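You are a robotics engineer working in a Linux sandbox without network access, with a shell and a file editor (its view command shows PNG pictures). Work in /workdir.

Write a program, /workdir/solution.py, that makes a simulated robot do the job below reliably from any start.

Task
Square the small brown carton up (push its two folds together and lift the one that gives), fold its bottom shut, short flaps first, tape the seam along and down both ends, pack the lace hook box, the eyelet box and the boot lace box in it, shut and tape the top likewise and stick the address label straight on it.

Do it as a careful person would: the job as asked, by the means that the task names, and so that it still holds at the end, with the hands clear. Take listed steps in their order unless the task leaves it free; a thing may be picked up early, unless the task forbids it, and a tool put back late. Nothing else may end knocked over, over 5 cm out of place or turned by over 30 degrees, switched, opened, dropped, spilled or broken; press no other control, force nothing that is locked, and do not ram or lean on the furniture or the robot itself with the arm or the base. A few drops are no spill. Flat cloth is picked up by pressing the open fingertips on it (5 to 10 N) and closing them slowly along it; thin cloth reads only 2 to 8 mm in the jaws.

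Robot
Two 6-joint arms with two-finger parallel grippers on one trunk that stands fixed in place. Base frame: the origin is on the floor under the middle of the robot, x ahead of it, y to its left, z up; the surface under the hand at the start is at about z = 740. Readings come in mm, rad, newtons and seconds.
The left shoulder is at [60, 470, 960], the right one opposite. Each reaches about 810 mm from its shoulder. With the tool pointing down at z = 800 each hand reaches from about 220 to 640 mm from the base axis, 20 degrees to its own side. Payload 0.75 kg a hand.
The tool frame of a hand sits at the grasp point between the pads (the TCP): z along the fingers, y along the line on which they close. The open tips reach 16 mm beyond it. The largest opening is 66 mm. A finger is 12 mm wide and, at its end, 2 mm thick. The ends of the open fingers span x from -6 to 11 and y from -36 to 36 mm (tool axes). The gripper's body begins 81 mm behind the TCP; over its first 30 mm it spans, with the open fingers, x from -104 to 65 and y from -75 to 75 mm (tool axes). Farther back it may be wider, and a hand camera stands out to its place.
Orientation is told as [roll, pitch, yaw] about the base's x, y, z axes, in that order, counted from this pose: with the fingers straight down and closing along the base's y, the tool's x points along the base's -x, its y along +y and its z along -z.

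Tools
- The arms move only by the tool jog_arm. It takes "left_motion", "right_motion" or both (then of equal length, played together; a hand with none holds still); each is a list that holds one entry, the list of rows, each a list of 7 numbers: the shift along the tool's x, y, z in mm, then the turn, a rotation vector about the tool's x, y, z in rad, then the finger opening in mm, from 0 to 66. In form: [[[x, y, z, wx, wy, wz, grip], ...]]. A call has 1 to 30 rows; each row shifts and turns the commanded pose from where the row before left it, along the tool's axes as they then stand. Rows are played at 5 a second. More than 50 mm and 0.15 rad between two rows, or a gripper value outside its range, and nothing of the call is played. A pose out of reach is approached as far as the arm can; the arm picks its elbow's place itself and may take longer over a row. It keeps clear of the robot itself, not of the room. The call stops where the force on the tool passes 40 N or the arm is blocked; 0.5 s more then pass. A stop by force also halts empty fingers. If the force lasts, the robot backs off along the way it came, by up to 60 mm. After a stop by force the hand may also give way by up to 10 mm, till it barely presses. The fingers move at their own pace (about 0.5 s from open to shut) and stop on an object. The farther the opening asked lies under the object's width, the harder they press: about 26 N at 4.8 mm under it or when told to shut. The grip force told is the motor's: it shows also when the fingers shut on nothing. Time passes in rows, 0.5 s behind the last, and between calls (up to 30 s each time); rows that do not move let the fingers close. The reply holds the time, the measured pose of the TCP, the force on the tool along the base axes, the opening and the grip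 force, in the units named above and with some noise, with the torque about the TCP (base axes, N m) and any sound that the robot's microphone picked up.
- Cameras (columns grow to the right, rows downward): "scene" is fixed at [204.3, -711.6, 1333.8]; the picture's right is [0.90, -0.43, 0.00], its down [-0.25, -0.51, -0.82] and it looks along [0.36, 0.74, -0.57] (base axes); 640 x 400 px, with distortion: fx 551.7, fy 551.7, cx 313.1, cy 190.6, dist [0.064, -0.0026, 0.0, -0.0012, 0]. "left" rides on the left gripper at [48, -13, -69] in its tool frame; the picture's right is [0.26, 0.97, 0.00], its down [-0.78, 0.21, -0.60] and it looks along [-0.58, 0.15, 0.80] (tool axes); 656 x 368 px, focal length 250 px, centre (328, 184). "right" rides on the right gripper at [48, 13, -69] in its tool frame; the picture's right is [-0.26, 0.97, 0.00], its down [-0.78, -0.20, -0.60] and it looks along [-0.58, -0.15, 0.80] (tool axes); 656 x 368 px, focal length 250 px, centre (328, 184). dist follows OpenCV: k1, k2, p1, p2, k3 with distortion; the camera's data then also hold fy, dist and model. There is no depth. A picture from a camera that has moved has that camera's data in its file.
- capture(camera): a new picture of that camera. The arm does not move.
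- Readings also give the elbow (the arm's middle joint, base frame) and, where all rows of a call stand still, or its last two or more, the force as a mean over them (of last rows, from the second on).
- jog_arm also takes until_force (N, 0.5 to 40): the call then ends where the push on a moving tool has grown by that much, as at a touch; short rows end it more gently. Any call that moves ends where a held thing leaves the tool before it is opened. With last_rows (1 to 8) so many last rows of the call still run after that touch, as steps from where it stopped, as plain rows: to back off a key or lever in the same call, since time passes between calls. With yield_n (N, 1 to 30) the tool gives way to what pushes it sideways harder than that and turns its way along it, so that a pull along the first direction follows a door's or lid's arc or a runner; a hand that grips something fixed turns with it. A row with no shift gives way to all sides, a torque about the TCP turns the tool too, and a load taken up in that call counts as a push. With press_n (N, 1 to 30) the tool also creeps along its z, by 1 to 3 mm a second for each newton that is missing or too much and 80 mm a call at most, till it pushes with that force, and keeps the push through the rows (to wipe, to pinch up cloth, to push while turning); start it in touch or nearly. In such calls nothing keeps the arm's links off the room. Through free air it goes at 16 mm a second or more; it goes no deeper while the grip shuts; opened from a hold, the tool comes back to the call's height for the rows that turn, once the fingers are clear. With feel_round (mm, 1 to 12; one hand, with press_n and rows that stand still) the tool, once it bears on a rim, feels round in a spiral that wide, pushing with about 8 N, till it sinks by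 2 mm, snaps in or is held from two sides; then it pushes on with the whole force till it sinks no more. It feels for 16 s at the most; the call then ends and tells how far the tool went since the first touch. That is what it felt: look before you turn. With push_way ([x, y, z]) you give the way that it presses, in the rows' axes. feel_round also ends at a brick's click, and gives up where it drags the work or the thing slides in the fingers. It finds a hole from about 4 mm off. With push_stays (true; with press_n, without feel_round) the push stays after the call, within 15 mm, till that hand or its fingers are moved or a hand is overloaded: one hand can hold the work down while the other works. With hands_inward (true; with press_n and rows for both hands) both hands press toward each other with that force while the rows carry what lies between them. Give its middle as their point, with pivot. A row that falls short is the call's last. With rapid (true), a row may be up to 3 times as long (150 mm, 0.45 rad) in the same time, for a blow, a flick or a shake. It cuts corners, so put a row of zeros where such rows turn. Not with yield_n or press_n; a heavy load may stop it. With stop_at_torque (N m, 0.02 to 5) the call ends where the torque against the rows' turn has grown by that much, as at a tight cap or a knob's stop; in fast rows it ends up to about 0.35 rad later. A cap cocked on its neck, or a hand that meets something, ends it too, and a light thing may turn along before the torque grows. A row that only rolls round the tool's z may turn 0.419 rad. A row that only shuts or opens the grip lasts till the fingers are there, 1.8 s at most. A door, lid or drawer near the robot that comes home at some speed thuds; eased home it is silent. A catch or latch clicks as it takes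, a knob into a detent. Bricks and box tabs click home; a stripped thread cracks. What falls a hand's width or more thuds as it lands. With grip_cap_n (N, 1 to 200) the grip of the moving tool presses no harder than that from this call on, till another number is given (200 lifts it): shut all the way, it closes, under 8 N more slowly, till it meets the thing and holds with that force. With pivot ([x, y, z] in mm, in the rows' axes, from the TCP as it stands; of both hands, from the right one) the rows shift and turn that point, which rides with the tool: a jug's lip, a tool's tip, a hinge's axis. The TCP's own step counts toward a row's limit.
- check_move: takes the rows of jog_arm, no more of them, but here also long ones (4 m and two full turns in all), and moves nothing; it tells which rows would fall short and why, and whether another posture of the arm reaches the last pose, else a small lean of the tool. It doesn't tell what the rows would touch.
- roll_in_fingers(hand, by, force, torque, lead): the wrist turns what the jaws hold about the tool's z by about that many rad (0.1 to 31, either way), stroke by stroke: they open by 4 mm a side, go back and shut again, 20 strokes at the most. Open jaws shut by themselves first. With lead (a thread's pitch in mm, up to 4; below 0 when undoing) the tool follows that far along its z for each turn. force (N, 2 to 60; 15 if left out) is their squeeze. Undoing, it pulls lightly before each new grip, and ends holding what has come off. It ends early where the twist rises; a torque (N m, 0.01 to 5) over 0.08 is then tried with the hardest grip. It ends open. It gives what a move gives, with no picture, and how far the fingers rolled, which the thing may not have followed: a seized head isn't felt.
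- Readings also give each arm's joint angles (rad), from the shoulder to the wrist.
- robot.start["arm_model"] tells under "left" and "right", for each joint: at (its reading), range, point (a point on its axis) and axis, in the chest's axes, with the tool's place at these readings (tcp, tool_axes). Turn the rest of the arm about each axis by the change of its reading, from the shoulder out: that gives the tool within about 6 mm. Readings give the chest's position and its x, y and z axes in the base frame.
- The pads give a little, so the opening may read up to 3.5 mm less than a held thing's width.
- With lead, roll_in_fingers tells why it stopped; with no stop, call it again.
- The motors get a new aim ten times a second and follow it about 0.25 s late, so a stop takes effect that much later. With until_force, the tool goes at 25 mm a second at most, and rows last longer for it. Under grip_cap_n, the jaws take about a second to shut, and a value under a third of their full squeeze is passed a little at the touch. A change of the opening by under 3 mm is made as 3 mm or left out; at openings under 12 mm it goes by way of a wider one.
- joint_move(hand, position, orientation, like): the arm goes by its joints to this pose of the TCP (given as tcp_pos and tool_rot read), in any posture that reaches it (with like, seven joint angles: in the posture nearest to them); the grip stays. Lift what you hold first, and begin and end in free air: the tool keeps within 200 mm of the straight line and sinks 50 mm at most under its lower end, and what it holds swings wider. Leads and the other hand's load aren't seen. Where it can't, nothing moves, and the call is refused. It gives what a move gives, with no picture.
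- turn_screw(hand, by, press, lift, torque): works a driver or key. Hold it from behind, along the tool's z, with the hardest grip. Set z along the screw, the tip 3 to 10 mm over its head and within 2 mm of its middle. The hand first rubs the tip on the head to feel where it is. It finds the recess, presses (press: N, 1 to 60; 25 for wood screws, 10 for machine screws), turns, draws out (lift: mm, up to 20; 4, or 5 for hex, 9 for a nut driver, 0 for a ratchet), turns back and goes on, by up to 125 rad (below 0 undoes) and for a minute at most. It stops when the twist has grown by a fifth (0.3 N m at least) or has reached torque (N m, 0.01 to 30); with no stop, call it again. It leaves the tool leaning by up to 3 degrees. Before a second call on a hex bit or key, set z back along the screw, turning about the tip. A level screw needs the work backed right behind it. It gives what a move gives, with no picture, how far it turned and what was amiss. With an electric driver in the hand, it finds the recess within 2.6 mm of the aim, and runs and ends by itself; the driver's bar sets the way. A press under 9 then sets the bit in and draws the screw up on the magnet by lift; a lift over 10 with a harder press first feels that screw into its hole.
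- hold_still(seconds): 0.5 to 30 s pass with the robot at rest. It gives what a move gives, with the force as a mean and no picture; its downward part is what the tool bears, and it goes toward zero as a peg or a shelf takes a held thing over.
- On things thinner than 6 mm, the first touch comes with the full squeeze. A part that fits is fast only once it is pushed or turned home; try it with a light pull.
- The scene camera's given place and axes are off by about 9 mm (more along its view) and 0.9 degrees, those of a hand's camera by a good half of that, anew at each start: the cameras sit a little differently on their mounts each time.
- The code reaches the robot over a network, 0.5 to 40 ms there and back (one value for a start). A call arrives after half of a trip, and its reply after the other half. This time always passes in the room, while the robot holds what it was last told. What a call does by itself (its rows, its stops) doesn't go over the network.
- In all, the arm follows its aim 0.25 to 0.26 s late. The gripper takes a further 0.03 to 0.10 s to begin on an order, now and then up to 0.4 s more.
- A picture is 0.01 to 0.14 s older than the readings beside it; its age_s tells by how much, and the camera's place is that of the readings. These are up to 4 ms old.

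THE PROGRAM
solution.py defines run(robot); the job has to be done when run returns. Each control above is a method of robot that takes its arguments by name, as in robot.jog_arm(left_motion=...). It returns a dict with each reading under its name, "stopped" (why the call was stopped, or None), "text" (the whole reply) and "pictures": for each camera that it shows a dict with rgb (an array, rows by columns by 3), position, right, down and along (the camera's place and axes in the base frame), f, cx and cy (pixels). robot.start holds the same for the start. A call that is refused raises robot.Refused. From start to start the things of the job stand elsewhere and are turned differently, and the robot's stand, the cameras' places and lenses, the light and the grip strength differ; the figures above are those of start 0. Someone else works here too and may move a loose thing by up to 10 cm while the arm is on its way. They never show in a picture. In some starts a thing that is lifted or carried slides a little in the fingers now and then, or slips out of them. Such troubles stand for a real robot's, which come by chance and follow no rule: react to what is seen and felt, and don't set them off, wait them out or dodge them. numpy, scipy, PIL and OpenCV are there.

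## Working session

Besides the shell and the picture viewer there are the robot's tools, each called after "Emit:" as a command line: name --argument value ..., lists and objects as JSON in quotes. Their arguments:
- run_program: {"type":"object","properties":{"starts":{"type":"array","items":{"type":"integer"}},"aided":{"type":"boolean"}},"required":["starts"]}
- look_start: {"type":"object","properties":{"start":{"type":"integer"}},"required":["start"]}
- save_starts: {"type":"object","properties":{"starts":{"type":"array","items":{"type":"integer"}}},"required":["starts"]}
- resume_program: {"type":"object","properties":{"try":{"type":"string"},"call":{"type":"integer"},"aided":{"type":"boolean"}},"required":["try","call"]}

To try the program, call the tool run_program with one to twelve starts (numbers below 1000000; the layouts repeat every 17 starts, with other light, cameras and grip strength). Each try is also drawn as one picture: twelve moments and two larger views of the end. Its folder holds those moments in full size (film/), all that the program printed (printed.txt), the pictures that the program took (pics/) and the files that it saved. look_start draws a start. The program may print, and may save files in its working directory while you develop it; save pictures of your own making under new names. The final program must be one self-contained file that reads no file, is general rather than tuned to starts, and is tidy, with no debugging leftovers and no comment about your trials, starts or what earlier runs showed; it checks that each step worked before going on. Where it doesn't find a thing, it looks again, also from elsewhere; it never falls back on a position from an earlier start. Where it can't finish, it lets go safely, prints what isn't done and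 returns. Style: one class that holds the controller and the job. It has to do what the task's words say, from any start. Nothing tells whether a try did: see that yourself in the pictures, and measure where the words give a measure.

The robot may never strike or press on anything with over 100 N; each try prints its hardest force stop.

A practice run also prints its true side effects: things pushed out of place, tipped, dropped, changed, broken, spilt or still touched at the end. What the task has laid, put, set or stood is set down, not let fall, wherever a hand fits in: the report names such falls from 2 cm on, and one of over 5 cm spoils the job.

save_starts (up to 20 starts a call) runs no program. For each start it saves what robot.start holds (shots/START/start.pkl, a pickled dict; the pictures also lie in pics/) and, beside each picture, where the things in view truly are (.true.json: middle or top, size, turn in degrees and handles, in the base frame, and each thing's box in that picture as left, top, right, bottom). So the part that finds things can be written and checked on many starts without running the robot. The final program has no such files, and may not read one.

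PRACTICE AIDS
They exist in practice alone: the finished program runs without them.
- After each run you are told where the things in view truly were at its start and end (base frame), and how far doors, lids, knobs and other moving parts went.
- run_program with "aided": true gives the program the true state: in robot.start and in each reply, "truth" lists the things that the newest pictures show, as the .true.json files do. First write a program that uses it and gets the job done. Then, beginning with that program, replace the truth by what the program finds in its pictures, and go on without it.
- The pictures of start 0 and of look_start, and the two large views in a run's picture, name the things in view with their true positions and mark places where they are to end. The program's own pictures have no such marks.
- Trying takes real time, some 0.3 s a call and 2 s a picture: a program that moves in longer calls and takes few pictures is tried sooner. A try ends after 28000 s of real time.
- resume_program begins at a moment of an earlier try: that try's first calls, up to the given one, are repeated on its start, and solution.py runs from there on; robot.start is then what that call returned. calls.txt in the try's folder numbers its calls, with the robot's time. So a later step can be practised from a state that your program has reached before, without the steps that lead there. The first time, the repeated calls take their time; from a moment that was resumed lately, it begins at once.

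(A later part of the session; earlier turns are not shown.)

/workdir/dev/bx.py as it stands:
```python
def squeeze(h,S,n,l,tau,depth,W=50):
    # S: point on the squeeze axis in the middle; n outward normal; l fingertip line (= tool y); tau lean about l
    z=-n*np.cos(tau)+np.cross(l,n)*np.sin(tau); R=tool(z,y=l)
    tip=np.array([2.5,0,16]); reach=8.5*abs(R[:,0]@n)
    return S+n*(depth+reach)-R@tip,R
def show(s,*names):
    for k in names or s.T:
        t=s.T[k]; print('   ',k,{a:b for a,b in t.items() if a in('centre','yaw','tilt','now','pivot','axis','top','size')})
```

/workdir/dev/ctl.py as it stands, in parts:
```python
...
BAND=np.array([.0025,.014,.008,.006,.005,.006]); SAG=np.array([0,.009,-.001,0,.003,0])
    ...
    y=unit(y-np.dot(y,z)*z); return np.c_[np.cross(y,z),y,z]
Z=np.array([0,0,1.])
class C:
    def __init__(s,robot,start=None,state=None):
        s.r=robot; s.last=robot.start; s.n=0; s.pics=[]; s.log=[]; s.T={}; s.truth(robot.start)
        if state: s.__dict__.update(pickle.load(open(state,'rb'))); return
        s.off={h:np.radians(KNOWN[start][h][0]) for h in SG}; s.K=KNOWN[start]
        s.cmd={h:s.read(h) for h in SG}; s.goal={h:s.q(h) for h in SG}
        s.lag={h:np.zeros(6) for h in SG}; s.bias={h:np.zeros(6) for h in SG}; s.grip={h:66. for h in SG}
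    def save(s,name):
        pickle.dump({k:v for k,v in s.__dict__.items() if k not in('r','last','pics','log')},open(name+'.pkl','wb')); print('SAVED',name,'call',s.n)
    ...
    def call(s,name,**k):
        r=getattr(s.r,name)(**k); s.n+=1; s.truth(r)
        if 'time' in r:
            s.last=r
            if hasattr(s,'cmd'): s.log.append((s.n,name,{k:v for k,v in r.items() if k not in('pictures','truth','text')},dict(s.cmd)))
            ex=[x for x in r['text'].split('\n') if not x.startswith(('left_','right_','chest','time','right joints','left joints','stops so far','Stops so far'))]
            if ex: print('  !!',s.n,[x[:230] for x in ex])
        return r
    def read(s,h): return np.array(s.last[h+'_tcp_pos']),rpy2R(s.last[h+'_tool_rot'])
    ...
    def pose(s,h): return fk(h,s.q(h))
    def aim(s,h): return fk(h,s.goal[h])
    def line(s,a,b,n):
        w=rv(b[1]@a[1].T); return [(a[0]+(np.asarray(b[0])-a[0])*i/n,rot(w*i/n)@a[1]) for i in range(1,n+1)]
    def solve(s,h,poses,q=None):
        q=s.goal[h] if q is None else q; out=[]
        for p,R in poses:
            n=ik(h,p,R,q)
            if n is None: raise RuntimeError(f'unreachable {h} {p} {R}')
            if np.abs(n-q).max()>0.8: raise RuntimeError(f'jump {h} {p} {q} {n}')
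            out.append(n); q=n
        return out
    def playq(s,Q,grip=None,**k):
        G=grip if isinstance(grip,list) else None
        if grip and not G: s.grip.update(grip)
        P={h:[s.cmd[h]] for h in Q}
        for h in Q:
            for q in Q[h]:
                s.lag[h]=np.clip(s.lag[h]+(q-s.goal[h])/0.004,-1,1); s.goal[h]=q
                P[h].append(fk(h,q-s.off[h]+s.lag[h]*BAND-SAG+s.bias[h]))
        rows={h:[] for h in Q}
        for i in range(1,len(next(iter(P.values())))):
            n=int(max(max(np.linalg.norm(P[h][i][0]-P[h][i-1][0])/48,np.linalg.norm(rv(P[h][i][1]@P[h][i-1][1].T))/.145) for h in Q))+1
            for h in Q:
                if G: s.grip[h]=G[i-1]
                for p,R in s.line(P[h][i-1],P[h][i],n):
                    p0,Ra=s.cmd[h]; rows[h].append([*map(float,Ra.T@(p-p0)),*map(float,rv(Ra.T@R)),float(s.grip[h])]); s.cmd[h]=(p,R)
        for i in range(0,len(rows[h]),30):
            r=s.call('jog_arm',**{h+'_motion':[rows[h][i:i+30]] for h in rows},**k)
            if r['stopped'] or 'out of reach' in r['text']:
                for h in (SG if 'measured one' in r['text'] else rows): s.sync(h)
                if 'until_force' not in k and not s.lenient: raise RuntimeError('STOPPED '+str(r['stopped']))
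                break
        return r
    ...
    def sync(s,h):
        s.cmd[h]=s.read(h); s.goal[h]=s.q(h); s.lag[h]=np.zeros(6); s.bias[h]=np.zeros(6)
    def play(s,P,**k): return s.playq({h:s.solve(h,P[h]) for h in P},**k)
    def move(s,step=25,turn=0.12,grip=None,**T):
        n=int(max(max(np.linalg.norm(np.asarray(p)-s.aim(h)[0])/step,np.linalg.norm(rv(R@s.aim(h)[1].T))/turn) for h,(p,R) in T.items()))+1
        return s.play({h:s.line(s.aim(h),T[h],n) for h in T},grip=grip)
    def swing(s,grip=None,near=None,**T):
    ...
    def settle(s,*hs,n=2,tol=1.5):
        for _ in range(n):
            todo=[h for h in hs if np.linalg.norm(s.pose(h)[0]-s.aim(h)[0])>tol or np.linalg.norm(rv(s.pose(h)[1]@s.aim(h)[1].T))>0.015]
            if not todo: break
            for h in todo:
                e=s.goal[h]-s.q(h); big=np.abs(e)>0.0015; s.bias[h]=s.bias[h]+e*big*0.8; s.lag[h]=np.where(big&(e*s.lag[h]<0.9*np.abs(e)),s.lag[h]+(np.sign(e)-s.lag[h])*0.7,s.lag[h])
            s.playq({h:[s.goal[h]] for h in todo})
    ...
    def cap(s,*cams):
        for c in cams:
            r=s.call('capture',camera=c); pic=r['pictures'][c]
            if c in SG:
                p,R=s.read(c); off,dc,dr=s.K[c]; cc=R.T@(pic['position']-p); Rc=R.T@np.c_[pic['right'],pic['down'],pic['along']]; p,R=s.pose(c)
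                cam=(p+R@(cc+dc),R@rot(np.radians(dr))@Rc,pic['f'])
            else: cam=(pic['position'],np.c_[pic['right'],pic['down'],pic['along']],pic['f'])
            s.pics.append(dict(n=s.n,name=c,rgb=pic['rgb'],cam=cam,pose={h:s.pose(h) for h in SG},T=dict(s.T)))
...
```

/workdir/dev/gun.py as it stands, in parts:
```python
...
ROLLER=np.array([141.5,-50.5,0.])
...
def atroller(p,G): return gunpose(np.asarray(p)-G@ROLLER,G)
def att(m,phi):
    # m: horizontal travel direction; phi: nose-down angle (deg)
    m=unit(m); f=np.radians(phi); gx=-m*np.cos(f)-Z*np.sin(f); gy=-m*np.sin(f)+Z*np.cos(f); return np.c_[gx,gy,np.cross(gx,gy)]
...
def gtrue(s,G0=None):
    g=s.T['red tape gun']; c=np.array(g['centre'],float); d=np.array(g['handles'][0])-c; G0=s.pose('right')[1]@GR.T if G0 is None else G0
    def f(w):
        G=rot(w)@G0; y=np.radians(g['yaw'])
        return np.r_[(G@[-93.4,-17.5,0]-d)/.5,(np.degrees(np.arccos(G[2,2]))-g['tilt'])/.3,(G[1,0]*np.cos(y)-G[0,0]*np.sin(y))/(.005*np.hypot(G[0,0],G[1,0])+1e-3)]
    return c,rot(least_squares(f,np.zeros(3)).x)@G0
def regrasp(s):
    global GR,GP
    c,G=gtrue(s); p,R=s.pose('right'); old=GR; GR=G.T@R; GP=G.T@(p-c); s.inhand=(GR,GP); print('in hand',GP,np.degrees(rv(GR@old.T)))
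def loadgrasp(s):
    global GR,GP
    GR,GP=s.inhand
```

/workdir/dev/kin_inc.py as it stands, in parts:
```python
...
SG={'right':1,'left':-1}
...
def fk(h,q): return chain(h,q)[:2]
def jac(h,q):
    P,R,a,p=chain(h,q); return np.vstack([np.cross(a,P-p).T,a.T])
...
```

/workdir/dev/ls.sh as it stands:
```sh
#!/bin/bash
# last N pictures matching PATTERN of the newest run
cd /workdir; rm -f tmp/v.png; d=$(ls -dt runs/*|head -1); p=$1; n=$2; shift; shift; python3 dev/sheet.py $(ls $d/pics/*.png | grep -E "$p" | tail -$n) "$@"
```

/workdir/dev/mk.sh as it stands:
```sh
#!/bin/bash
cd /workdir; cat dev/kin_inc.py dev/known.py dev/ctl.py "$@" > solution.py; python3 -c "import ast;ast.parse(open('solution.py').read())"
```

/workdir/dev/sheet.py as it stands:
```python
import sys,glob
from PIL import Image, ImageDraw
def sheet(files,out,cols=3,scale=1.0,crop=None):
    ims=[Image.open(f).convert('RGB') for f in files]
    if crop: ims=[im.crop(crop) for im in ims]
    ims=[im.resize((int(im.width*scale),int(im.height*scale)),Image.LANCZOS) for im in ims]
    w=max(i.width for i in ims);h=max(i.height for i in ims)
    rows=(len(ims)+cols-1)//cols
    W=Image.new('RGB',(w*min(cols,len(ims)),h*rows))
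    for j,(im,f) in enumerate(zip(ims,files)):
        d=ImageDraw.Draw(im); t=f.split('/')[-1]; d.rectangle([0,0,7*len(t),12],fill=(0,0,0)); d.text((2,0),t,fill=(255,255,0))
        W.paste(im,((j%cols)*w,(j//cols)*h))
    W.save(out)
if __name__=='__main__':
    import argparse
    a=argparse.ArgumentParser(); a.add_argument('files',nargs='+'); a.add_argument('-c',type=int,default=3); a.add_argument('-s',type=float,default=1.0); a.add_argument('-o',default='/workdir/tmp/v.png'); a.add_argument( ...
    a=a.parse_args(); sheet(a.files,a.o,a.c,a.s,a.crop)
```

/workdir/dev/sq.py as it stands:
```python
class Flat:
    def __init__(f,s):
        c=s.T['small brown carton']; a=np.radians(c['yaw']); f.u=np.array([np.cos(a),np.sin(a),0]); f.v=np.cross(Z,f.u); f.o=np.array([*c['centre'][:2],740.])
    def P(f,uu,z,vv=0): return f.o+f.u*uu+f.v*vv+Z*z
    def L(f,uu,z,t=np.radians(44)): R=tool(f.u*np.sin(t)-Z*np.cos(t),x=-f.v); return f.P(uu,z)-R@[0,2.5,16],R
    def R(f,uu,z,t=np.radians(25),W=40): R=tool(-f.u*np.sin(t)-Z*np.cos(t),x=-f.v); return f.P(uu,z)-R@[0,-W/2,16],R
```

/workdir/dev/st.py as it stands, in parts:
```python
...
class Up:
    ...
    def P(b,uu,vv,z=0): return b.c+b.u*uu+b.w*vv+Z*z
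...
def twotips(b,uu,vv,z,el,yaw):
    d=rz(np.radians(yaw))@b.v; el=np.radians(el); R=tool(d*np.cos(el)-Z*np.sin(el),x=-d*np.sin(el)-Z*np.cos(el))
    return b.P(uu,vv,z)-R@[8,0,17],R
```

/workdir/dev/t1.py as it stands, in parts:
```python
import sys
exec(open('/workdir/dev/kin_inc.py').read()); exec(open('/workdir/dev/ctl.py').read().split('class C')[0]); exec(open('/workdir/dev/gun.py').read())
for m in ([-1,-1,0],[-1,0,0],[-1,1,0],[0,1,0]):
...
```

```bash
cd /workdir
python3 - <<'X'
s=open('/workdir/dev/ctl.py').read()
s=s.replace("Z=np.array([0,0,1.])","Z=np.array([0,0,1.]); KP=np.array([280,240,350,55,120,14.])\ndef torque(h,q,F,at):\n    J=jac(h,q); return J.T@np.r_[F,np.cross(fk(h,q)[1]@at,F)]/1000")
s=s.replace("s.pics=[]; s.log=[];","s.pics=[]; s.log=[]; s.F={h:np.zeros(3) for h in SG}; s.at={h:np.array([3,0,17.]) for h in SG}; s.weight={h:(0,np.zeros(3)) for h in SG};")
s=s.replace("def playq(s,Q,grip=None,**k):","def playq(s,Q,grip=None,F={},**k):")
s=s.replace("""            for q in Q[h]:
""","""            for i,q in enumerate(Q[h]):
                if h in F: s.F[h]=F[h][i]
                ff=(torque(h,q,s.F[h],s.at[h])+torque(h,q,Z*s.weight[h][0],s.weight[h][1]))/KP
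""").replace("P[h].append(fk(h,q-s.off[h]+s.lag[h]*BAND-SAG+s.bias[h]))","P[h].append(fk(h,q-s.off[h]+s.lag[h]*BAND-SAG+s.bias[h]+ff))")
s=s.replace("for p,R in poses:\n            n=ik","for p,R,*_ in poses:\n            n=ik")
s=s.replace("return s.playq({h:s.solve(h,P[h]) for h in P},**k)","return s.playq({h:s.solve(h,P[h]) for h in P},F={h:[np.asarray(x[2],float) for x in P[h]] for h in P if len(P[h][0])>2},**k)")
s=s.replace("for h,(p,R) in T.items()))+1\n        return s.play({h:s.line(s.aim(h),T[h],n) for h in T},grip=grip)","for h,(p,R,*_) in T.items()))+least\n        return s.play({h:[(*x,s.F[h]+((T[h][2] if len(T[h])>2 else 0)-s.F[h])*(i+1)/n) for i,x in enumerate(s.line(s.aim(h),T[h],n))] for h in T},grip=grip)").replace("def move(s,step=25,turn=0.12,grip=None,**T)","def move(s,step=25,turn=0.12,grip=None,least=1,**T)")
s=s.replace("s.bias[h]=np.zeros(6)\n    def play","s.bias[h]=np.zeros(6); s.F[h]=np.zeros(3)\n    def play")
open('/workdir/dev/ctl.py','w').write(s)
X
cat > dev/e19.py <<'X'
def job(robot,box):
    s=C(robot,state='/workdir/runs/038_start5/a.pkl'); box.append(s)
    s.cap('scene'); regrasp(s); b=Up(s); m=b.u; B=np.c_[b.u,b.v,Z]; s.at['right']=GR.T@(ROLLER-GP)
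    def at(a,z,f,fu=0,fz=0): return (*atroller(b.P(a,0,3.5+z),att(m,f)),b.u*fu-Z*fz)
    def look(t):
        s.cap('scene'); c,G=gtrue(s); n=Up(s)
        print(t,s.n,'roller',B.T@(c+G@ROLLER-n.P(0,0,3.5)),'axis',np.degrees(B.T@G[:,2])[[0,2]],'phi',round(np.degrees(np.arcsin(-G[2,0]))),'e',B.T@(s.pose('right')[0]-s.aim('right')[0]),'F',B.T@s.last['right_force'],'box',B.T@(n.c-b.c),round(s.T['front bottom flap']['now']),round(s.T['back bottom flap']['now']))
    s.move(right=at(-130,-48,80),left=(*twotips(b,58,2,-1,40,-35),-Z*15)); s.settle('right'); look('off')
    s.move(right=at(-115.5,-48,80,12),step=4); s.call('hold_still',seconds=2); look('press')
    s.move(right=at(-115.5,0,78,12),step=6); look('up'); s.save('a')
    s.play({'right':[at(-103.5-12*np.cos(t),12*np.sin(t),78-6*t,12*np.cos(t),25*np.sin(t)) for t in np.radians([20,45,70,90])]}); look('corner')
    s.move(right=at(-62,12,62,0,25),step=5); look('top'); s.save('b')
    s.move(right=at(-62,60,62),step=8); look('lift')
X
dev/mk.sh dev/sq.py dev/bx.py dev/st.py dev/gun.py dev/e19.py
```

```text
(no output)
```

Emit:
resume_program --try "038_start5" --call 185 --aided true

```text
start 5: the program ran to its end; ended at 358 s after 14 calls; force stops 0; side effects: findings back bottom is still touched; findings front bottom is still touched; tape gun is still touched; picture: runs/042_start5/film.png
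truly, at the start (base frame, mm): small brown carton middle [405.0, -157.0, 742.0], turned -93.0 degrees; lace hook box middle [316.0, 203.0, 766.0], turned -86.0 degrees; small brown carton inside top [361.0, -155.0, 813.0], turned -93.0 degrees; eyelet box middle [321.0, 117.0, 765.0], turned -86.0 degrees; boot lace box middle [327.0, 33.0, 764.0], turned -86.0 degrees; address label middle [461.0, 171.0, 815.0], turned -101.0 degrees; small brown carton back wall middle [398.0, -297.0, 751.0], turned to 178.0 degrees (shut 90.0, open 0.0); small brown carton left wall middle [407.0, -127.0, 748.0], turned to 2.0 degrees (shut 90.0, open 0.0); small brown carton left bottom flap middle [325.0, -122.0, 748.0], turned to 0.0 degrees (shut 90.0, open 0.0); small brown carton front bottom flap middle [319.0, -152.0, 742.0], turned to 0.0 degrees (shut 90.0, open 0.0); small brown carton back bottom flap middle [312.0, -292.0, 751.0], turned to 0.0 degrees (shut 90.0, open 0.0); small brown carton right wall middle [396.0, -327.0, 744.0], turned to 2.0 degrees (shut 90.0, open 0.0); small brown carton right bottom flap middle [314.0, -322.0, 744.0], turned to -0.0 degrees (shut 90.0, open 0.0); small brown carton left top flap middle [489.0, -131.0, 748.0], turned to 0.0 degrees (shut 90.0, open 0.0); small brown carton front top flap middle [492.0, -162.0, 742.0], turned to 0.0 degrees (shut 90.0, open 0.0); small brown carton back top flap middle [484.0, -301.0, 751.0], turned to 0.0 degrees (shut 90.0, open 0.0)
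truly, at the end (base frame, mm): small brown carton middle [285.0, -149.0, 861.0], turned -147.0 degrees; lace hook box middle [316.0, 203.0, 766.0], turned -86.0 degrees; small brown carton inside top [324.0, -209.0, 906.0], turned -147.0 degrees; eyelet box middle [321.0, 117.0, 765.0], turned -86.0 degrees; boot lace box middle [326.0, 34.0, 764.0], turned -86.0 degrees; address label middle [461.0, 171.0, 815.0], turned -101.0 degrees; small brown carton front bottom flap middle [304.0, -179.0, 912.0], turned to 90.4 degrees (shut 90.0, open 0.0); small brown carton back bottom flap middle [342.0, -241.0, 912.0], turned to 90.3 degrees (shut 90.0, open 0.0); small brown carton right bottom flap middle [268.0, -247.0, 908.0], turned to 90.1 degrees (shut 90.0, open 0.0); red tape gun middle [391.0, -168.0, 1115.0], turned 34.0 degrees; small brown carton back wall middle [361.0, -270.0, 861.0], turned to 91.4 degrees (shut 90.0, open 0.0); small brown carton right wall middle [238.0, -266.0, 861.0], turned to 88.6 degrees (shut 90.0, open 0.0); small brown carton right top flap middle [238.0, -266.0, 779.0], turned to 0.1 degrees (shut 90.0, open 0.0); small brown carton back top flap middle [361.0, -270.0, 775.0], turned to 1.6 degrees (shut 90.0, open 0.0); goods board middle [321.0, 119.0, 744.0], turned -86.0 degrees; carton leaflet middle [741.0, -184.0, 873.0], turned -81.0 degrees
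truly, parts that move: small brown carton back wall turns from 90 (shut) to 0 (open) degrees: 178 at the start, 91.4 to 178 on the way, 91.4 at the end; small brown carton left wall turns from 90 (shut) to 0 (open) degrees: 2 at the start, 2 to 2 on the way, 2 at the end; small brown carton left bottom flap turns from 90 (shut) to 0 (open) degrees: 0 at the start, 0 to 0 on the way, 0 at the end; small brown carton front bottom flap turns from 90 (shut) to 0 (open) degrees: 0 at the start, 0 to 90.4 on the way, 90.4 at the end; small brown carton back bottom flap turns from 90 (shut) to 0 (open) degrees: 0 at the start, 0 to 90.4 on the way, 90.3 at the end; small brown carton right wall turns from 90 (shut) to 0 (open) degrees: 2 at the start, 2 to 88.6 on the way, 88.6 at the end; small brown carton right bottom flap turns from 90 (shut) to 0 (open) degrees: -0 at the start, -0 to 90.1 on the way, 90.1 at the end; small brown carton left top flap turns from 90 (shut) to 0 (open) degrees: 0 at the start, 0 to 0 on the way, 0 at the end
in hand [-70.  -17.6  -3. ] [ 1.3 -5.3  0.1]
off 188 roller [-130.1   -0.1  -46.7] axis [-0.2 -0.1] phi 80 e [0.7 0.7 1.1] F [-3.4  1.  -8.8] box [0. 0. 0.] 90 90
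  !! 189 ['heard: rip']
press 191 roller [-117.     1.6  -50.4] axis [2.7 0. ] phi 80 e [ 4.9 -0.6 -2.7] F [-25.4   1.    0. ] box [ 7.9 -2.5  0. ] 90 90
  !! 192 ['heard: rip, rip']
up 193 roller [-114.     0.9   -0.3] axis [0.4 0.1] phi 78 e [ 7.8 -2.6 -0.2] F [-5.4  0.3 -9.3] box [ 7.9 -2.5  0. ] 90 90
SAVED a call 193
  !! 194 ['heard: rip']
corner 195 roller [-115.7   13.4  -20.6] axis [0.4 1. ] phi 68 e [ -3.2   5.7 -31.5] F [-21.6  -0.7   1.4] box [ 7.9 -2.5  1. ] 90 90
top 197 roller [-111.7   16.1  -10.1] axis [-2.1  3. ] phi 58 e [ -2.    6.4 -23.1] F [-27.2  -1.    1.4] box [33.4 -0.4  4. ] 90 90
SAVED b call 197
lift 199 roller [-100.4    3.2   51.6] axis [ 0.5 -0.1] phi 63 e [-0.6  2.2 -5.5] F [ -0.3   0.7 -11.3] box [38.4  1.4  0. ] 90 90
```

```bash
cd /workdir; dev/ls.sh 'scene' 4 -c 4 -s 1.3 --crop 130 0 380 300
```

```text
(no output)
```

View /workdir/tmp/v.png

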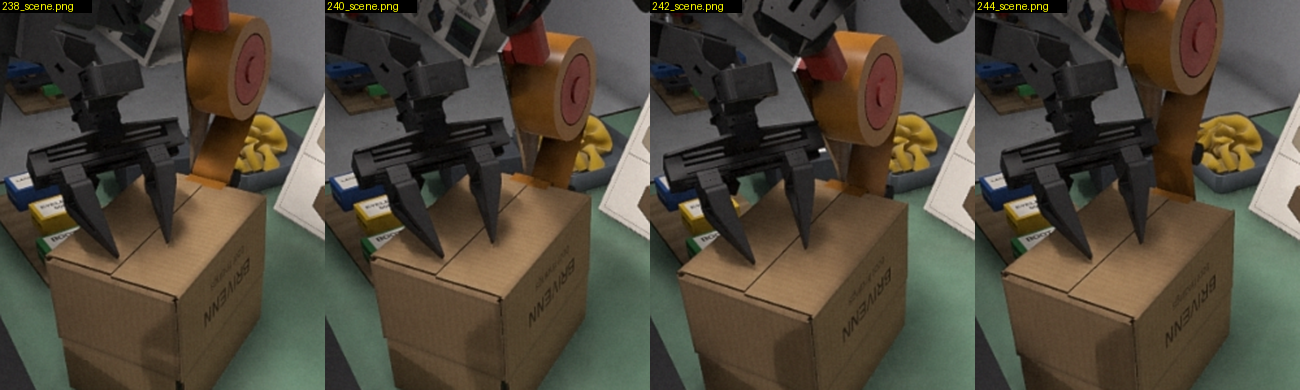

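```bash
cd /workdir
cat > dev/e21.py <<'X'
def job(robot,box):
    s=C(robot,state='/workdir/runs/042_start5/a.pkl'); box.append(s)
    loadgrasp(s); b=Up(s); m=b.u; B=np.c_[b.u,b.v,Z]
    def at(a,z,f,fu=0,fz=0): return (*atroller(b.P(a,0,3.5+z),att(m,f)),b.u*fu-Z*fz)
    def look(t):
        s.cap('scene'); c,G=gtrue(s); n=Up(s)
        print(t,s.n,'roller',B.T@(c+G@ROLLER-n.P(0,0,3.5)),'axis',np.degrees(B.T@G[:,2])[[0,2]],'phi',round(np.degrees(np.arcsin(-G[2,0]))),'e',B.T@(s.pose('right')[0]-s.aim('right')[0]),'F',B.T@s.last['right_force'],'box',B.T@(n.c-b.c),round(s.T['front bottom flap']['now']),round(s.T['back bottom flap']['now']))
    s.move(right=at(-112,18,74),step=5); s.move(right=at(-95,16,70),step=5); look('over')
    s.move(right=at(-92,12,68,0,20),step=5,least=4); s.move(right=at(-62,12,62,0,20),step=5); look('top'); s.save('a')
    p,R=s.aim('left'); s.move(left=(p+Z*45,R),step=10); look('left up')
    s.move(left=twotips(b,0,-52,35,40,0),step=15); s.move(left=(*twotips(b,0,-52,0,40,0),-Z*10),step=6); look('side'); s.cap('left')
    s.move(right=at(20,12,55,0,20),step=8); look('top'); s.cap('left'); s.move(right=at(92,12,46,0,20),step=8); look('end'); s.cap('left'); s.save('b')
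    s.move(right=at(95,12,46),least=3); s.move(right=at(122,12,42),step=6); s.move(right=at(122,-8,42),step=6); s.move(right=at(115.5,-12,42,-10),least=3); look('corner')
    s.move(right=at(115.5,-50,42,-10),step=6); look('down'); s.cap('left'); s.save('c'); print([k for k in s.T if 'flap' not in k])
X
dev/mk.sh dev/sq.py dev/bx.py dev/st.py dev/gun.py dev/e21.py
```

```text
(no output)
```

Emit:
resume_program --try "042_start5" --call 193 --aided true

```text
start 5: the program ran to its end; ended at 363 s after 9 calls; force stops 1, the hardest at 40 N; side effects: findings back bottom is still touched; tape gun is still touched; picture: runs/043_start5/film.png
truly, at the start (base frame, mm): small brown carton middle [405.0, -157.0, 742.0], turned -93.0 degrees; lace hook box middle [316.0, 203.0, 766.0], turned -86.0 degrees; small brown carton inside top [361.0, -155.0, 813.0], turned -93.0 degrees; eyelet box middle [321.0, 117.0, 765.0], turned -86.0 degrees; boot lace box middle [327.0, 33.0, 764.0], turned -86.0 degrees; address label middle [461.0, 171.0, 815.0], turned -101.0 degrees; small brown carton back wall middle [398.0, -297.0, 751.0], turned to 178.0 degrees (shut 90.0, open 0.0); small brown carton left wall middle [407.0, -127.0, 748.0], turned to 2.0 degrees (shut 90.0, open 0.0); small brown carton left bottom flap middle [325.0, -122.0, 748.0], turned to 0.0 degrees (shut 90.0, open 0.0); small brown carton front bottom flap middle [319.0, -152.0, 742.0], turned to 0.0 degrees (shut 90.0, open 0.0); small brown carton back bottom flap middle [312.0, -292.0, 751.0], turned to 0.0 degrees (shut 90.0, open 0.0); small brown carton right wall middle [396.0, -327.0, 744.0], turned to 2.0 degrees (shut 90.0, open 0.0); small brown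 carton right bottom flap middle [314.0, -322.0, 744.0], turned to -0.0 degrees (shut 90.0, open 0.0); small brown carton left top flap middle [489.0, -131.0, 748.0], turned to 0.0 degrees (shut 90.0, open 0.0); small brown carton front top flap middle [492.0, -162.0, 742.0], turned to 0.0 degrees (shut 90.0, open 0.0); small brown carton back top flap middle [484.0, -301.0, 751.0], turned to 0.0 degrees (shut 90.0, open 0.0)
truly, at the end (base frame, mm): small brown carton middle [306.0, -130.0, 861.0], turned -145.0 degrees; lace hook box middle [316.0, 203.0, 766.0], turned -86.0 degrees; small brown carton inside top [347.0, -189.0, 906.0], turned -145.0 degrees; eyelet box middle [321.0, 117.0, 765.0], turned -86.0 degrees; boot lace box middle [326.0, 34.0, 764.0], turned -86.0 degrees; address label middle [461.0, 171.0, 815.0], turned -101.0 degrees; small brown carton right bottom flap middle [292.0, -228.0, 908.0], turned to 90.0 degrees (shut 90.0, open 0.0); small brown carton front bottom flap middle [327.0, -159.0, 912.0], turned to 90.3 degrees (shut 90.0, open 0.0); small brown carton right wall middle [263.0, -248.0, 861.0], turned to 88.6 degrees (shut 90.0, open 0.0); small brown carton back bottom flap middle [366.0, -221.0, 912.0], turned to 90.3 degrees (shut 90.0, open 0.0); red tape gun middle [378.0, -169.0, 1073.0], turned 35.0 degrees; small brown carton back wall middle [386.0, -250.0, 861.0], turned to 91.4 degrees (shut 90.0, open 0.0); small brown carton right top flap middle [263.0, -248.0, 779.0], turned to 0.1 degrees (shut 90.0, open 0.0); small brown carton back top flap middle [385.0, -249.0, 775.0], turned to 2.0 degrees (shut 90.0, open 0.0); goods board middle [321.0, 119.0, 744.0], turned -86.0 degrees
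truly, parts that move: small brown carton back wall turns from 90 (shut) to 0 (open) degrees: 178 at the start, 91.4 to 178 on the way, 91.4 at the end; small brown carton left wall turns from 90 (shut) to 0 (open) degrees: 2 at the start, 2 to 2 on the way, 2 at the end; small brown carton left bottom flap turns from 90 (shut) to 0 (open) degrees: 0 at the start, 0 to 0 on the way, 0 at the end; small brown carton front bottom flap turns from 90 (shut) to 0 (open) degrees: 0 at the start, 0 to 90.4 on the way, 90.3 at the end; small brown carton back bottom flap turns from 90 (shut) to 0 (open) degrees: 0 at the start, 0 to 90.4 on the way, 90.3 at the end; small brown carton right wall turns from 90 (shut) to 0 (open) degrees: 2 at the start, 2 to 88.6 on the way, 88.6 at the end; small brown carton right bottom flap turns from 90 (shut) to 0 (open) degrees: -0 at the start, -0 to 90.5 on the way, 90 at the end; small brown carton left top flap turns from 90 (shut) to 0 (open) degrees: 0 at the start, 0 to 0 on the way, 0 at the end
over 196 roller [-97.9  -1.4  21.3] axis [-0.5 -0.1] phi 69 e [ 1.9 -1.9  4.7] F [-16.8   0.4   4.2] box [0. 0. 0.] 90 90
  !! 198 ['heard: rip']
top 199 roller [-70.    0.4  11.5] axis [ 1.5 -1. ] phi 59 e [ 3.4  0.1 -4.6] F [-14.9  -1.9   9.2] box [0. 0. 0.] 90 90
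SAVED a call 199
left up 201 roller [-72.7  -1.2  14.1] axis [ 2.6 -1.9] phi 57 e [ 4.4 -0.1 -3. ] F [-12.5  -0.9   8.9] box [0. 0. 0.] 90 90
  !! 202 ['stopped in row 3 (left hand): the force on the tool passed its limit at 40 N (the readings are from after the stop); the commanded pose is now the measured one']
ERR STOPPED stopped in row 3 (left hand): the force on the tool passed its limit at 40 N (the readings are from after the stop); the commanded pose is now the measured one
```

```bash
cd /workdir; dev/ls.sh 'scene' 8 -c 4 -s 1.3 --crop 130 0 380 300
```

```text
(no output)
```

View /workdir/tmp/v.png

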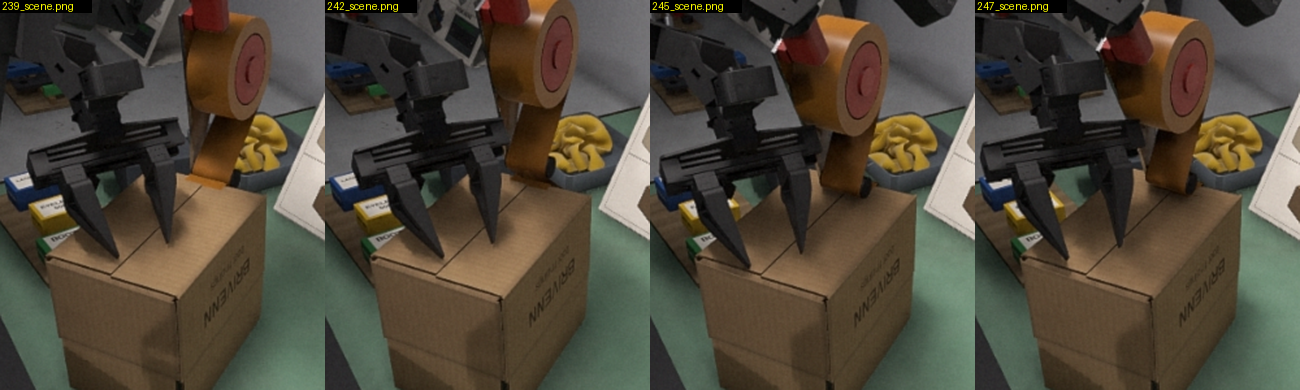

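```bash
cd /workdir; python3 - <<'X'
s=open('dev/e21.py').read()
s=s.replace("042_start5/a.pkl","043_start5/a.pkl")
a=s.index("    s.move(right=at(-112,18,74)"); b=s.index("    s.move(left=twotips(b,0,-52,35")
s=s[:a]+"    p,R=s.aim('left'); s.move(left=(p+Z*15+b.u*10,R),step=10); s.move(left=(p+Z*20+b.u*10-b.v*70,R)); s.move(left=twotips(b,40,-70,25,40,0)); look('left up')\n"+s[b:].replace("twotips(b,0,-52,35,40,0)","twotips(b,0,-55,20,35,0)").replace("twotips(b,0,-52,0,40,0)","twotips(b,0,-55,0,35,0)")
s=s.replace("s.at['right']","s.at['right']").replace("loadgrasp(s);","loadgrasp(s); s.at['right']=GR.T@(ROLLER-GP);")
open('dev/e21.py','w').write(s)
X
dev/mk.sh dev/sq.py dev/bx.py dev/st.py dev/gun.py dev/e21.py
```

```text
(no output)
```

Emit:
resume_program --try "043_start5" --call 199 --aided true

```text
start 5: the program ran to its end; ended at 381 s after 22 calls; force stops 0; side effects: findings front bottom is still touched; tape gun is still touched; picture: runs/044_start5/film.png
truly, at the start (base frame, mm): small brown carton middle [405.0, -157.0, 742.0], turned -93.0 degrees; lace hook box middle [316.0, 203.0, 766.0], turned -86.0 degrees; small brown carton inside top [361.0, -155.0, 813.0], turned -93.0 degrees; eyelet box middle [321.0, 117.0, 765.0], turned -86.0 degrees; boot lace box middle [327.0, 33.0, 764.0], turned -86.0 degrees; address label middle [461.0, 171.0, 815.0], turned -101.0 degrees; small brown carton back wall middle [398.0, -297.0, 751.0], turned to 178.0 degrees (shut 90.0, open 0.0); small brown carton left wall middle [407.0, -127.0, 748.0], turned to 2.0 degrees (shut 90.0, open 0.0); small brown carton left bottom flap middle [325.0, -122.0, 748.0], turned to 0.0 degrees (shut 90.0, open 0.0); small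 brown carton front bottom flap middle [319.0, -152.0, 742.0], turned to 0.0 degrees (shut 90.0, open 0.0); small brown carton back bottom flap middle [312.0, -292.0, 751.0], turned to 0.0 degrees (shut 90.0, open 0.0); small brown carton right wall middle [396.0, -327.0, 744.0], turned to 2.0 degrees (shut 90.0, open 0.0); small brown carton right bottom flap middle [314.0, -322.0, 744.0], turned to -0.0 degrees (shut 90.0, open 0.0); small brown carton left top flap middle [489.0, -131.0, 748.0], turned to 0.0 degrees (shut 90.0, open 0.0); small brown carton front top flap middle [492.0, -162.0, 742.0], turned to 0.0 degrees (shut 90.0, open 0.0); small brown carton back top flap middle [484.0, -301.0, 751.0], turned to 0.0 degrees (shut 90.0, open 0.0)
truly, at the end (base frame, mm): small brown carton middle [308.0, -130.0, 861.0], turned -144.0 degrees; lace hook box middle [316.0, 203.0, 766.0], turned -86.0 degrees; small brown carton inside top [349.0, -188.0, 906.0], turned -144.0 degrees; eyelet box middle [321.0, 117.0, 765.0], turned -86.0 degrees; boot lace box middle [326.0, 34.0, 764.0], turned -86.0 degrees; address label middle [461.0, 171.0, 815.0], turned -101.0 degrees; small brown carton front bottom flap middle [328.0, -159.0, 912.0], turned to 90.3 degrees (shut 90.0, open 0.0); small brown carton right bottom flap middle [295.0, -228.0, 908.0], turned to 90.0 degrees (shut 90.0, open 0.0); red tape gun middle [195.0, -295.0, 999.0], turned 34.0 degrees; small brown carton back bottom flap middle [368.0, -220.0, 912.0], turned to 90.3 degrees (shut 90.0, open 0.0); small brown carton right wall middle [265.0, -249.0, 861.0], turned to 88.6 degrees (shut 90.0, open 0.0); small brown carton back wall middle [389.0, -249.0, 861.0], turned to 91.4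 degrees (shut 90.0, open 0.0); small brown carton right top flap middle [265.0, -249.0, 779.0], turned to 0.1 degrees (shut 90.0, open 0.0); small brown carton back top flap middle [388.0, -248.0, 775.0], turned to 1.5 degrees (shut 90.0, open 0.0); goods board middle [321.0, 119.0, 744.0], turned -86.0 degrees; label feeder middle [486.0, 167.0, 777.0], turned -101.0 degrees
truly, parts that move: small brown carton back wall turns from 90 (shut) to 0 (open) degrees: 178 at the start, 91.4 to 178 on the way, 91.4 at the end; small brown carton left wall turns from 90 (shut) to 0 (open) degrees: 2 at the start, 2 to 2 on the way, 2 at the end; small brown carton left bottom flap turns from 90 (shut) to 0 (open) degrees: 0 at the start, 0 to 0 on the way, 0 at the end; small brown carton front bottom flap turns from 90 (shut) to 0 (open) degrees: 0 at the start, 0 to 90.4 on the way, 90.3 at the end; small brown carton back bottom flap turns from 90 (shut) to 0 (open) degrees: 0 at the start, 0 to 90.4 on the way, 90.3 at the end; small brown carton right wall turns from 90 (shut) to 0 (open) degrees: 2 at the start, 2 to 88.6 on the way, 88.6 at the end; small brown carton right bottom flap turns from 90 (shut) to 0 (open) degrees: -0 at the start, -0 to 90.5 on the way, 90 at the end; small brown carton left top flap turns from 90 (shut) to 0 (open) degrees: 0 at the start, 0 to 0 on the way, 0 at the end
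left up 203 roller [-68.7   0.1  10.7] axis [ 1.8 -1. ] phi 58 e [ 5.9  0.9 -5.5] F [-9.7 -0.5 10.2] box [-0.2  1.4  0. ] 90 90
side 206 roller [-68.2   0.9  10.7] axis [ 1.8 -1. ] phi 58 e [ 6.2  1.  -5.7] F [-7.9 -0.8  8.9] box [-0.8  0.6  0. ] 90 90
  !! 208 ['heard: rip, rip, rip']
top 209 roller [15.9  5.1 10.8] axis [ 2.4 -1. ] phi 51 e [ 8.2  2.3 -7.5] F [-7.8 -2.3  7.2] box [-0.8  0.6  0. ] 90 90
  !! 211 ['heard: rip, rip']
end 212 roller [92.3  7.2  9.9] axis [ 2.1 -0. ] phi 42 e [10.6 -0.1 -9.8] F [-5.4 -0.4  9.7] box [-0.2  1.4  0. ] 90 90
SAVED b call 213
corner 218 roller [116.2   6.3 -10.1] axis [-0.7  3. ] phi 42 e [ 0.  -4.5  2.4] F [ 2.2 -6.3 -0.6] box [-0.8  0.6  0. ] 90 90
  !! 219 ['heard: rip']
down 220 roller [117.6   3.4 -48.8] axis [-1.8  3. ] phi 43 e [-2.  -4.   2.6] F [2.3 2.7 2.7] box [-2.9  1.2  0. ] 90 90
SAVED c call 221
['small brown carton', 'lace hook box', 'inside', 'eyelet box', 'boot lace box', 'address label', 'back wall', 'left wall', 'right wall', 'red tape gun', 'goods board', 'label feeder', 'carton leaflet', 'orange t-shirt']
```

```bash
cd /workdir; dev/ls.sh 'scene' 6 -c 3 -s 1.3 --crop 80 0 400 300
```

```text
(no output)
```

View /workdir/tmp/v.png

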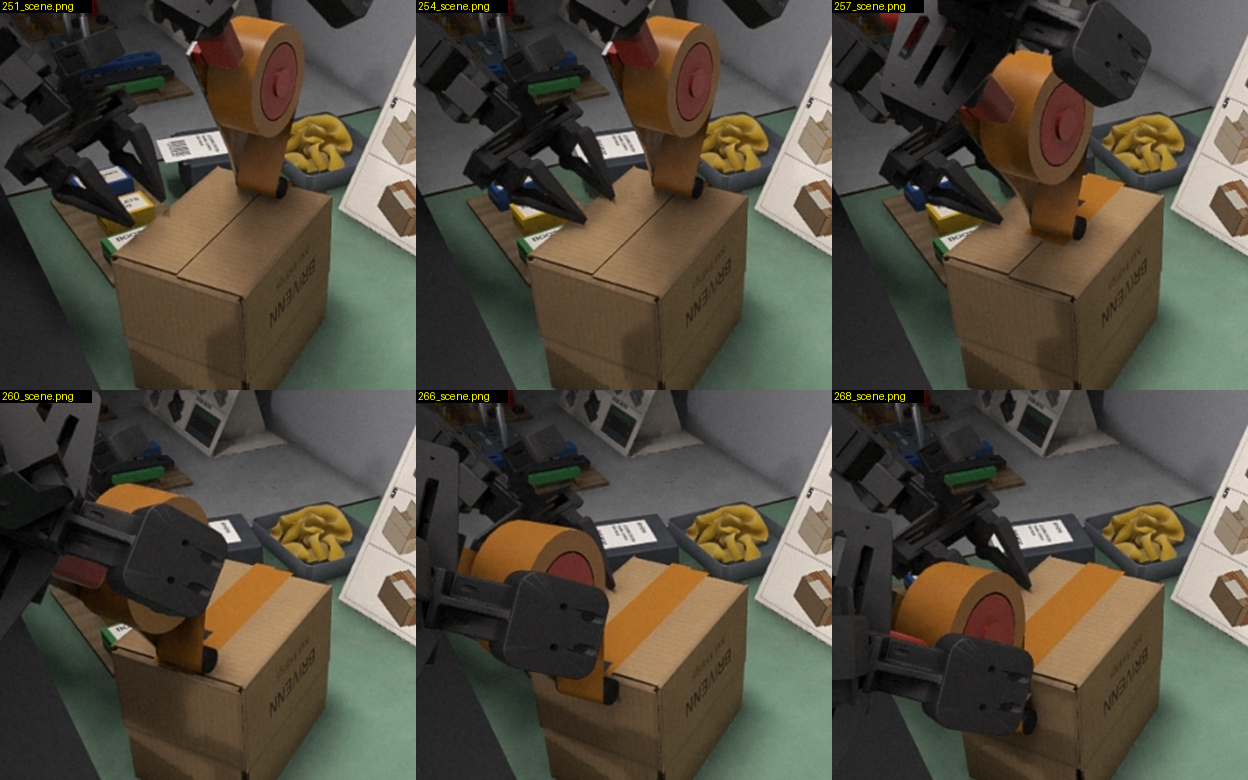

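```bash
cd /workdir
cat > dev/e22.py <<'X'
def job(robot,box):
    s=C(robot,state='/workdir/runs/044_start5/c.pkl'); box.append(s)
    loadgrasp(s); b=Up(s); m=b.u; B=np.c_[b.u,b.v,Z]
    def at(a,z,f,fu=0,fz=0): return (*atroller(b.P(a,0,3.5+z),att(m,f)),b.u*fu-Z*fz)
    def look(t):
        s.cap('scene'); c,G=gtrue(s); n=Up(s)
        print(t,s.n,'roller',B.T@(c+G@ROLLER-n.P(0,0,3.5)),'axis',np.degrees(B.T@G[:,2])[[0,2]],'phi',round(np.degrees(np.arcsin(-G[2,0]))),'e',B.T@(s.pose('right')[0]-s.aim('right')[0]),'F',B.T@s.last['right_force'],'box',B.T@(n.c-b.c),round(s.T['front bottom flap']['now']),round(s.T['back bottom flap']['now']))
    for f in (50,58,66,74): s.move(right=at(115.5,-54,f,-8),step=5); look(f)
    s.save('a'); s.move(right=at(122,-70,74),step=5); look('down'); s.move(right=at(150,-60,70),step=5); look('away'); s.move(right=at(150,40,60),step=10); look('up'); s.save('b')
X
dev/mk.sh dev/sq.py dev/bx.py dev/st.py dev/gun.py dev/e22.py
```

```text
(no output)
```

Emit:
resume_program --try "044_start5" --call 221 --aided true

```text
start 5: the program ran to its end; ended at 394 s after 14 calls; force stops 0; side effects: findings front bottom is still touched; tape gun is still touched; picture: runs/045_start5/film.png
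truly, at the start (base frame, mm): small brown carton middle [405.0, -157.0, 742.0], turned -93.0 degrees; lace hook box middle [316.0, 203.0, 766.0], turned -86.0 degrees; small brown carton inside top [361.0, -155.0, 813.0], turned -93.0 degrees; eyelet box middle [321.0, 117.0, 765.0], turned -86.0 degrees; boot lace box middle [327.0, 33.0, 764.0], turned -86.0 degrees; address label middle [461.0, 171.0, 815.0], turned -101.0 degrees; small brown carton back wall middle [398.0, -297.0, 751.0], turned to 178.0 degrees (shut 90.0, open 0.0); small brown carton left wall middle [407.0, -127.0, 748.0], turned to 2.0 degrees (shut 90.0, open 0.0); small brown carton left bottom flap middle [325.0, -122.0, 748.0], turned to 0.0 degrees (shut 90.0, open 0.0); small brown carton front bottom flap middle [319.0, -152.0, 742.0], turned to 0.0 degrees (shut 90.0, open 0.0); small brown carton back bottom flap middle [312.0, -292.0, 751.0], turned to 0.0 degrees (shut 90.0, open 0.0); small brown carton right wall middle [396.0, -327.0, 744.0], turned to 2.0 degrees (shut 90.0, open 0.0); small brown carton right bottom flap middle [314.0, -322.0, 744.0], turned to -0.0 degrees (shut 90.0, open 0.0); small brown carton left top flap middle [489.0, -131.0, 748.0], turned to 0.0 degrees (shut 90.0, open 0.0); small brown carton front top flap middle [492.0, -162.0, 742.0], turned to 0.0 degrees (shut 90.0, open 0.0); small brown carton back top flap middle [484.0, -301.0, 751.0], turned to 0.0 degrees (shut 90.0, open 0.0)
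truly, at the end (base frame, mm): small brown carton middle [312.0, -127.0, 861.0], turned -143.0 degrees; lace hook box middle [316.0, 203.0, 766.0], turned -86.0 degrees; small brown carton inside top [356.0, -183.0, 906.0], turned -143.0 degrees; eyelet box middle [321.0, 117.0, 765.0], turned -86.0 degrees; boot lace box middle [326.0, 34.0, 764.0], turned -86.0 degrees; address label middle [461.0, 171.0, 815.0], turned -101.0 degrees; small brown carton front bottom flap middle [334.0, -155.0, 912.0], turned to 90.3 degrees (shut 90.0, open 0.0); small brown carton right bottom flap middle [303.0, -225.0, 908.0], turned to 90.0 degrees (shut 90.0, open 0.0); red tape gun middle [196.0, -299.0, 1102.0], turned 37.0 degrees; small brown carton back bottom flap middle [375.0, -214.0, 912.0], turned to 90.3 degrees (shut 90.0, open 0.0); small brown carton right wall middle [274.0, -247.0, 861.0], turned to 88.6 degrees (shut 90.0, open 0.0); small brown carton back wall middle [397.0, -242.0, 861.0], turned to 91.4 degrees (shut 90.0, open 0.0); small brown carton right top flap middle [274.0, -246.0, 779.0], turned to 0.1 degrees (shut 90.0, open 0.0); small brown carton back top flap middle [397.0, -242.0, 775.0], turned to 0.3 degrees (shut 90.0, open 0.0); goods board middle [321.0, 119.0, 744.0], turned -86.0 degrees; label feeder middle [486.0, 167.0, 777.0], turned -101.0 degrees
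truly, parts that move: small brown carton back wall turns from 90 (shut) to 0 (open) degrees: 178 at the start, 91.4 to 178 on the way, 91.4 at the end; small brown carton left wall turns from 90 (shut) to 0 (open) degrees: 2 at the start, 2 to 2 on the way, 2 at the end; small brown carton left bottom flap turns from 90 (shut) to 0 (open) degrees: 0 at the start, 0 to 0 on the way, 0 at the end; small brown carton front bottom flap turns from 90 (shut) to 0 (open) degrees: 0 at the start, 0 to 90.4 on the way, 90.3 at the end; small brown carton back bottom flap turns from 90 (shut) to 0 (open) degrees: 0 at the start, 0 to 90.4 on the way, 90.3 at the end; small brown carton right wall turns from 90 (shut) to 0 (open) degrees: 2 at the start, 2 to 88.6 on the way, 88.6 at the end; small brown carton right bottom flap turns from 90 (shut) to 0 (open) degrees: -0 at the start, -0 to 90.5 on the way, 90 at the end; small brown carton left top flap turns from 90 (shut) to 0 (open) degrees: 0 at the start, 0 to 0 on the way, 0 at the end
  !! 222 ['heard: snap']
50 223 roller [119.4   1.8 -50.7] axis [-1.   0.9] phi 51 e [ 0.7 -2.5  5.7] F [14.2 -1.7 -8.1] box [0. 0. 0.] 90 90
58 225 roller [121.8   1.9 -50.2] axis [-1.7  1. ] phi 60 e [ 1.  -1.6  6.7] F [ 11.6   1.  -10.8] box [-0.8  0.6  0. ] 90 90
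66 227 roller [125.8   3.5 -47.6] axis [-0.6  0.8] phi 68 e [ 0.8 -1.5  8.7] F [ 10.5  -1.2 -10. ] box [-3.5  0.4  0. ] 90 90
74 229 roller [128.2   4.2 -44.1] axis [-1.2  0.9] phi 76 e [ 1.7 -1.  12. ] F [14.5  0.1 -5.1] box [-6.3 -0.1  0. ] 90 90
SAVED a call 229
down 231 roller [144.3  -2.2 -56.9] axis [1.6 0.1] phi 77 e [ 7.6 -4.8 15.1] F [ 4.   1.6 15. ] box [-6.3 -0.1  0. ] 90 90
away 233 roller [170.2   0.  -58.6] axis [-1.7 -0.1] phi 73 e [ 4.3 -2.4  5.1] F [-9.  -1.5  0.4] box [-6.3 -0.1  0. ] 90 90
up 235 roller [175.2  -1.1  38.5] axis [-1.2  0. ] phi 63 e [ 9.8 -3.8  2.9] F [-3.5 -3.  -9.9] box [-6.3 -0.1  0. ] 90 90
SAVED b call 235
```

```bash
cd /workdir; dev/ls.sh 'scene' 6 -c 3 -s 1.3 --crop 60 60 380 360
```

```text
(no output)
```

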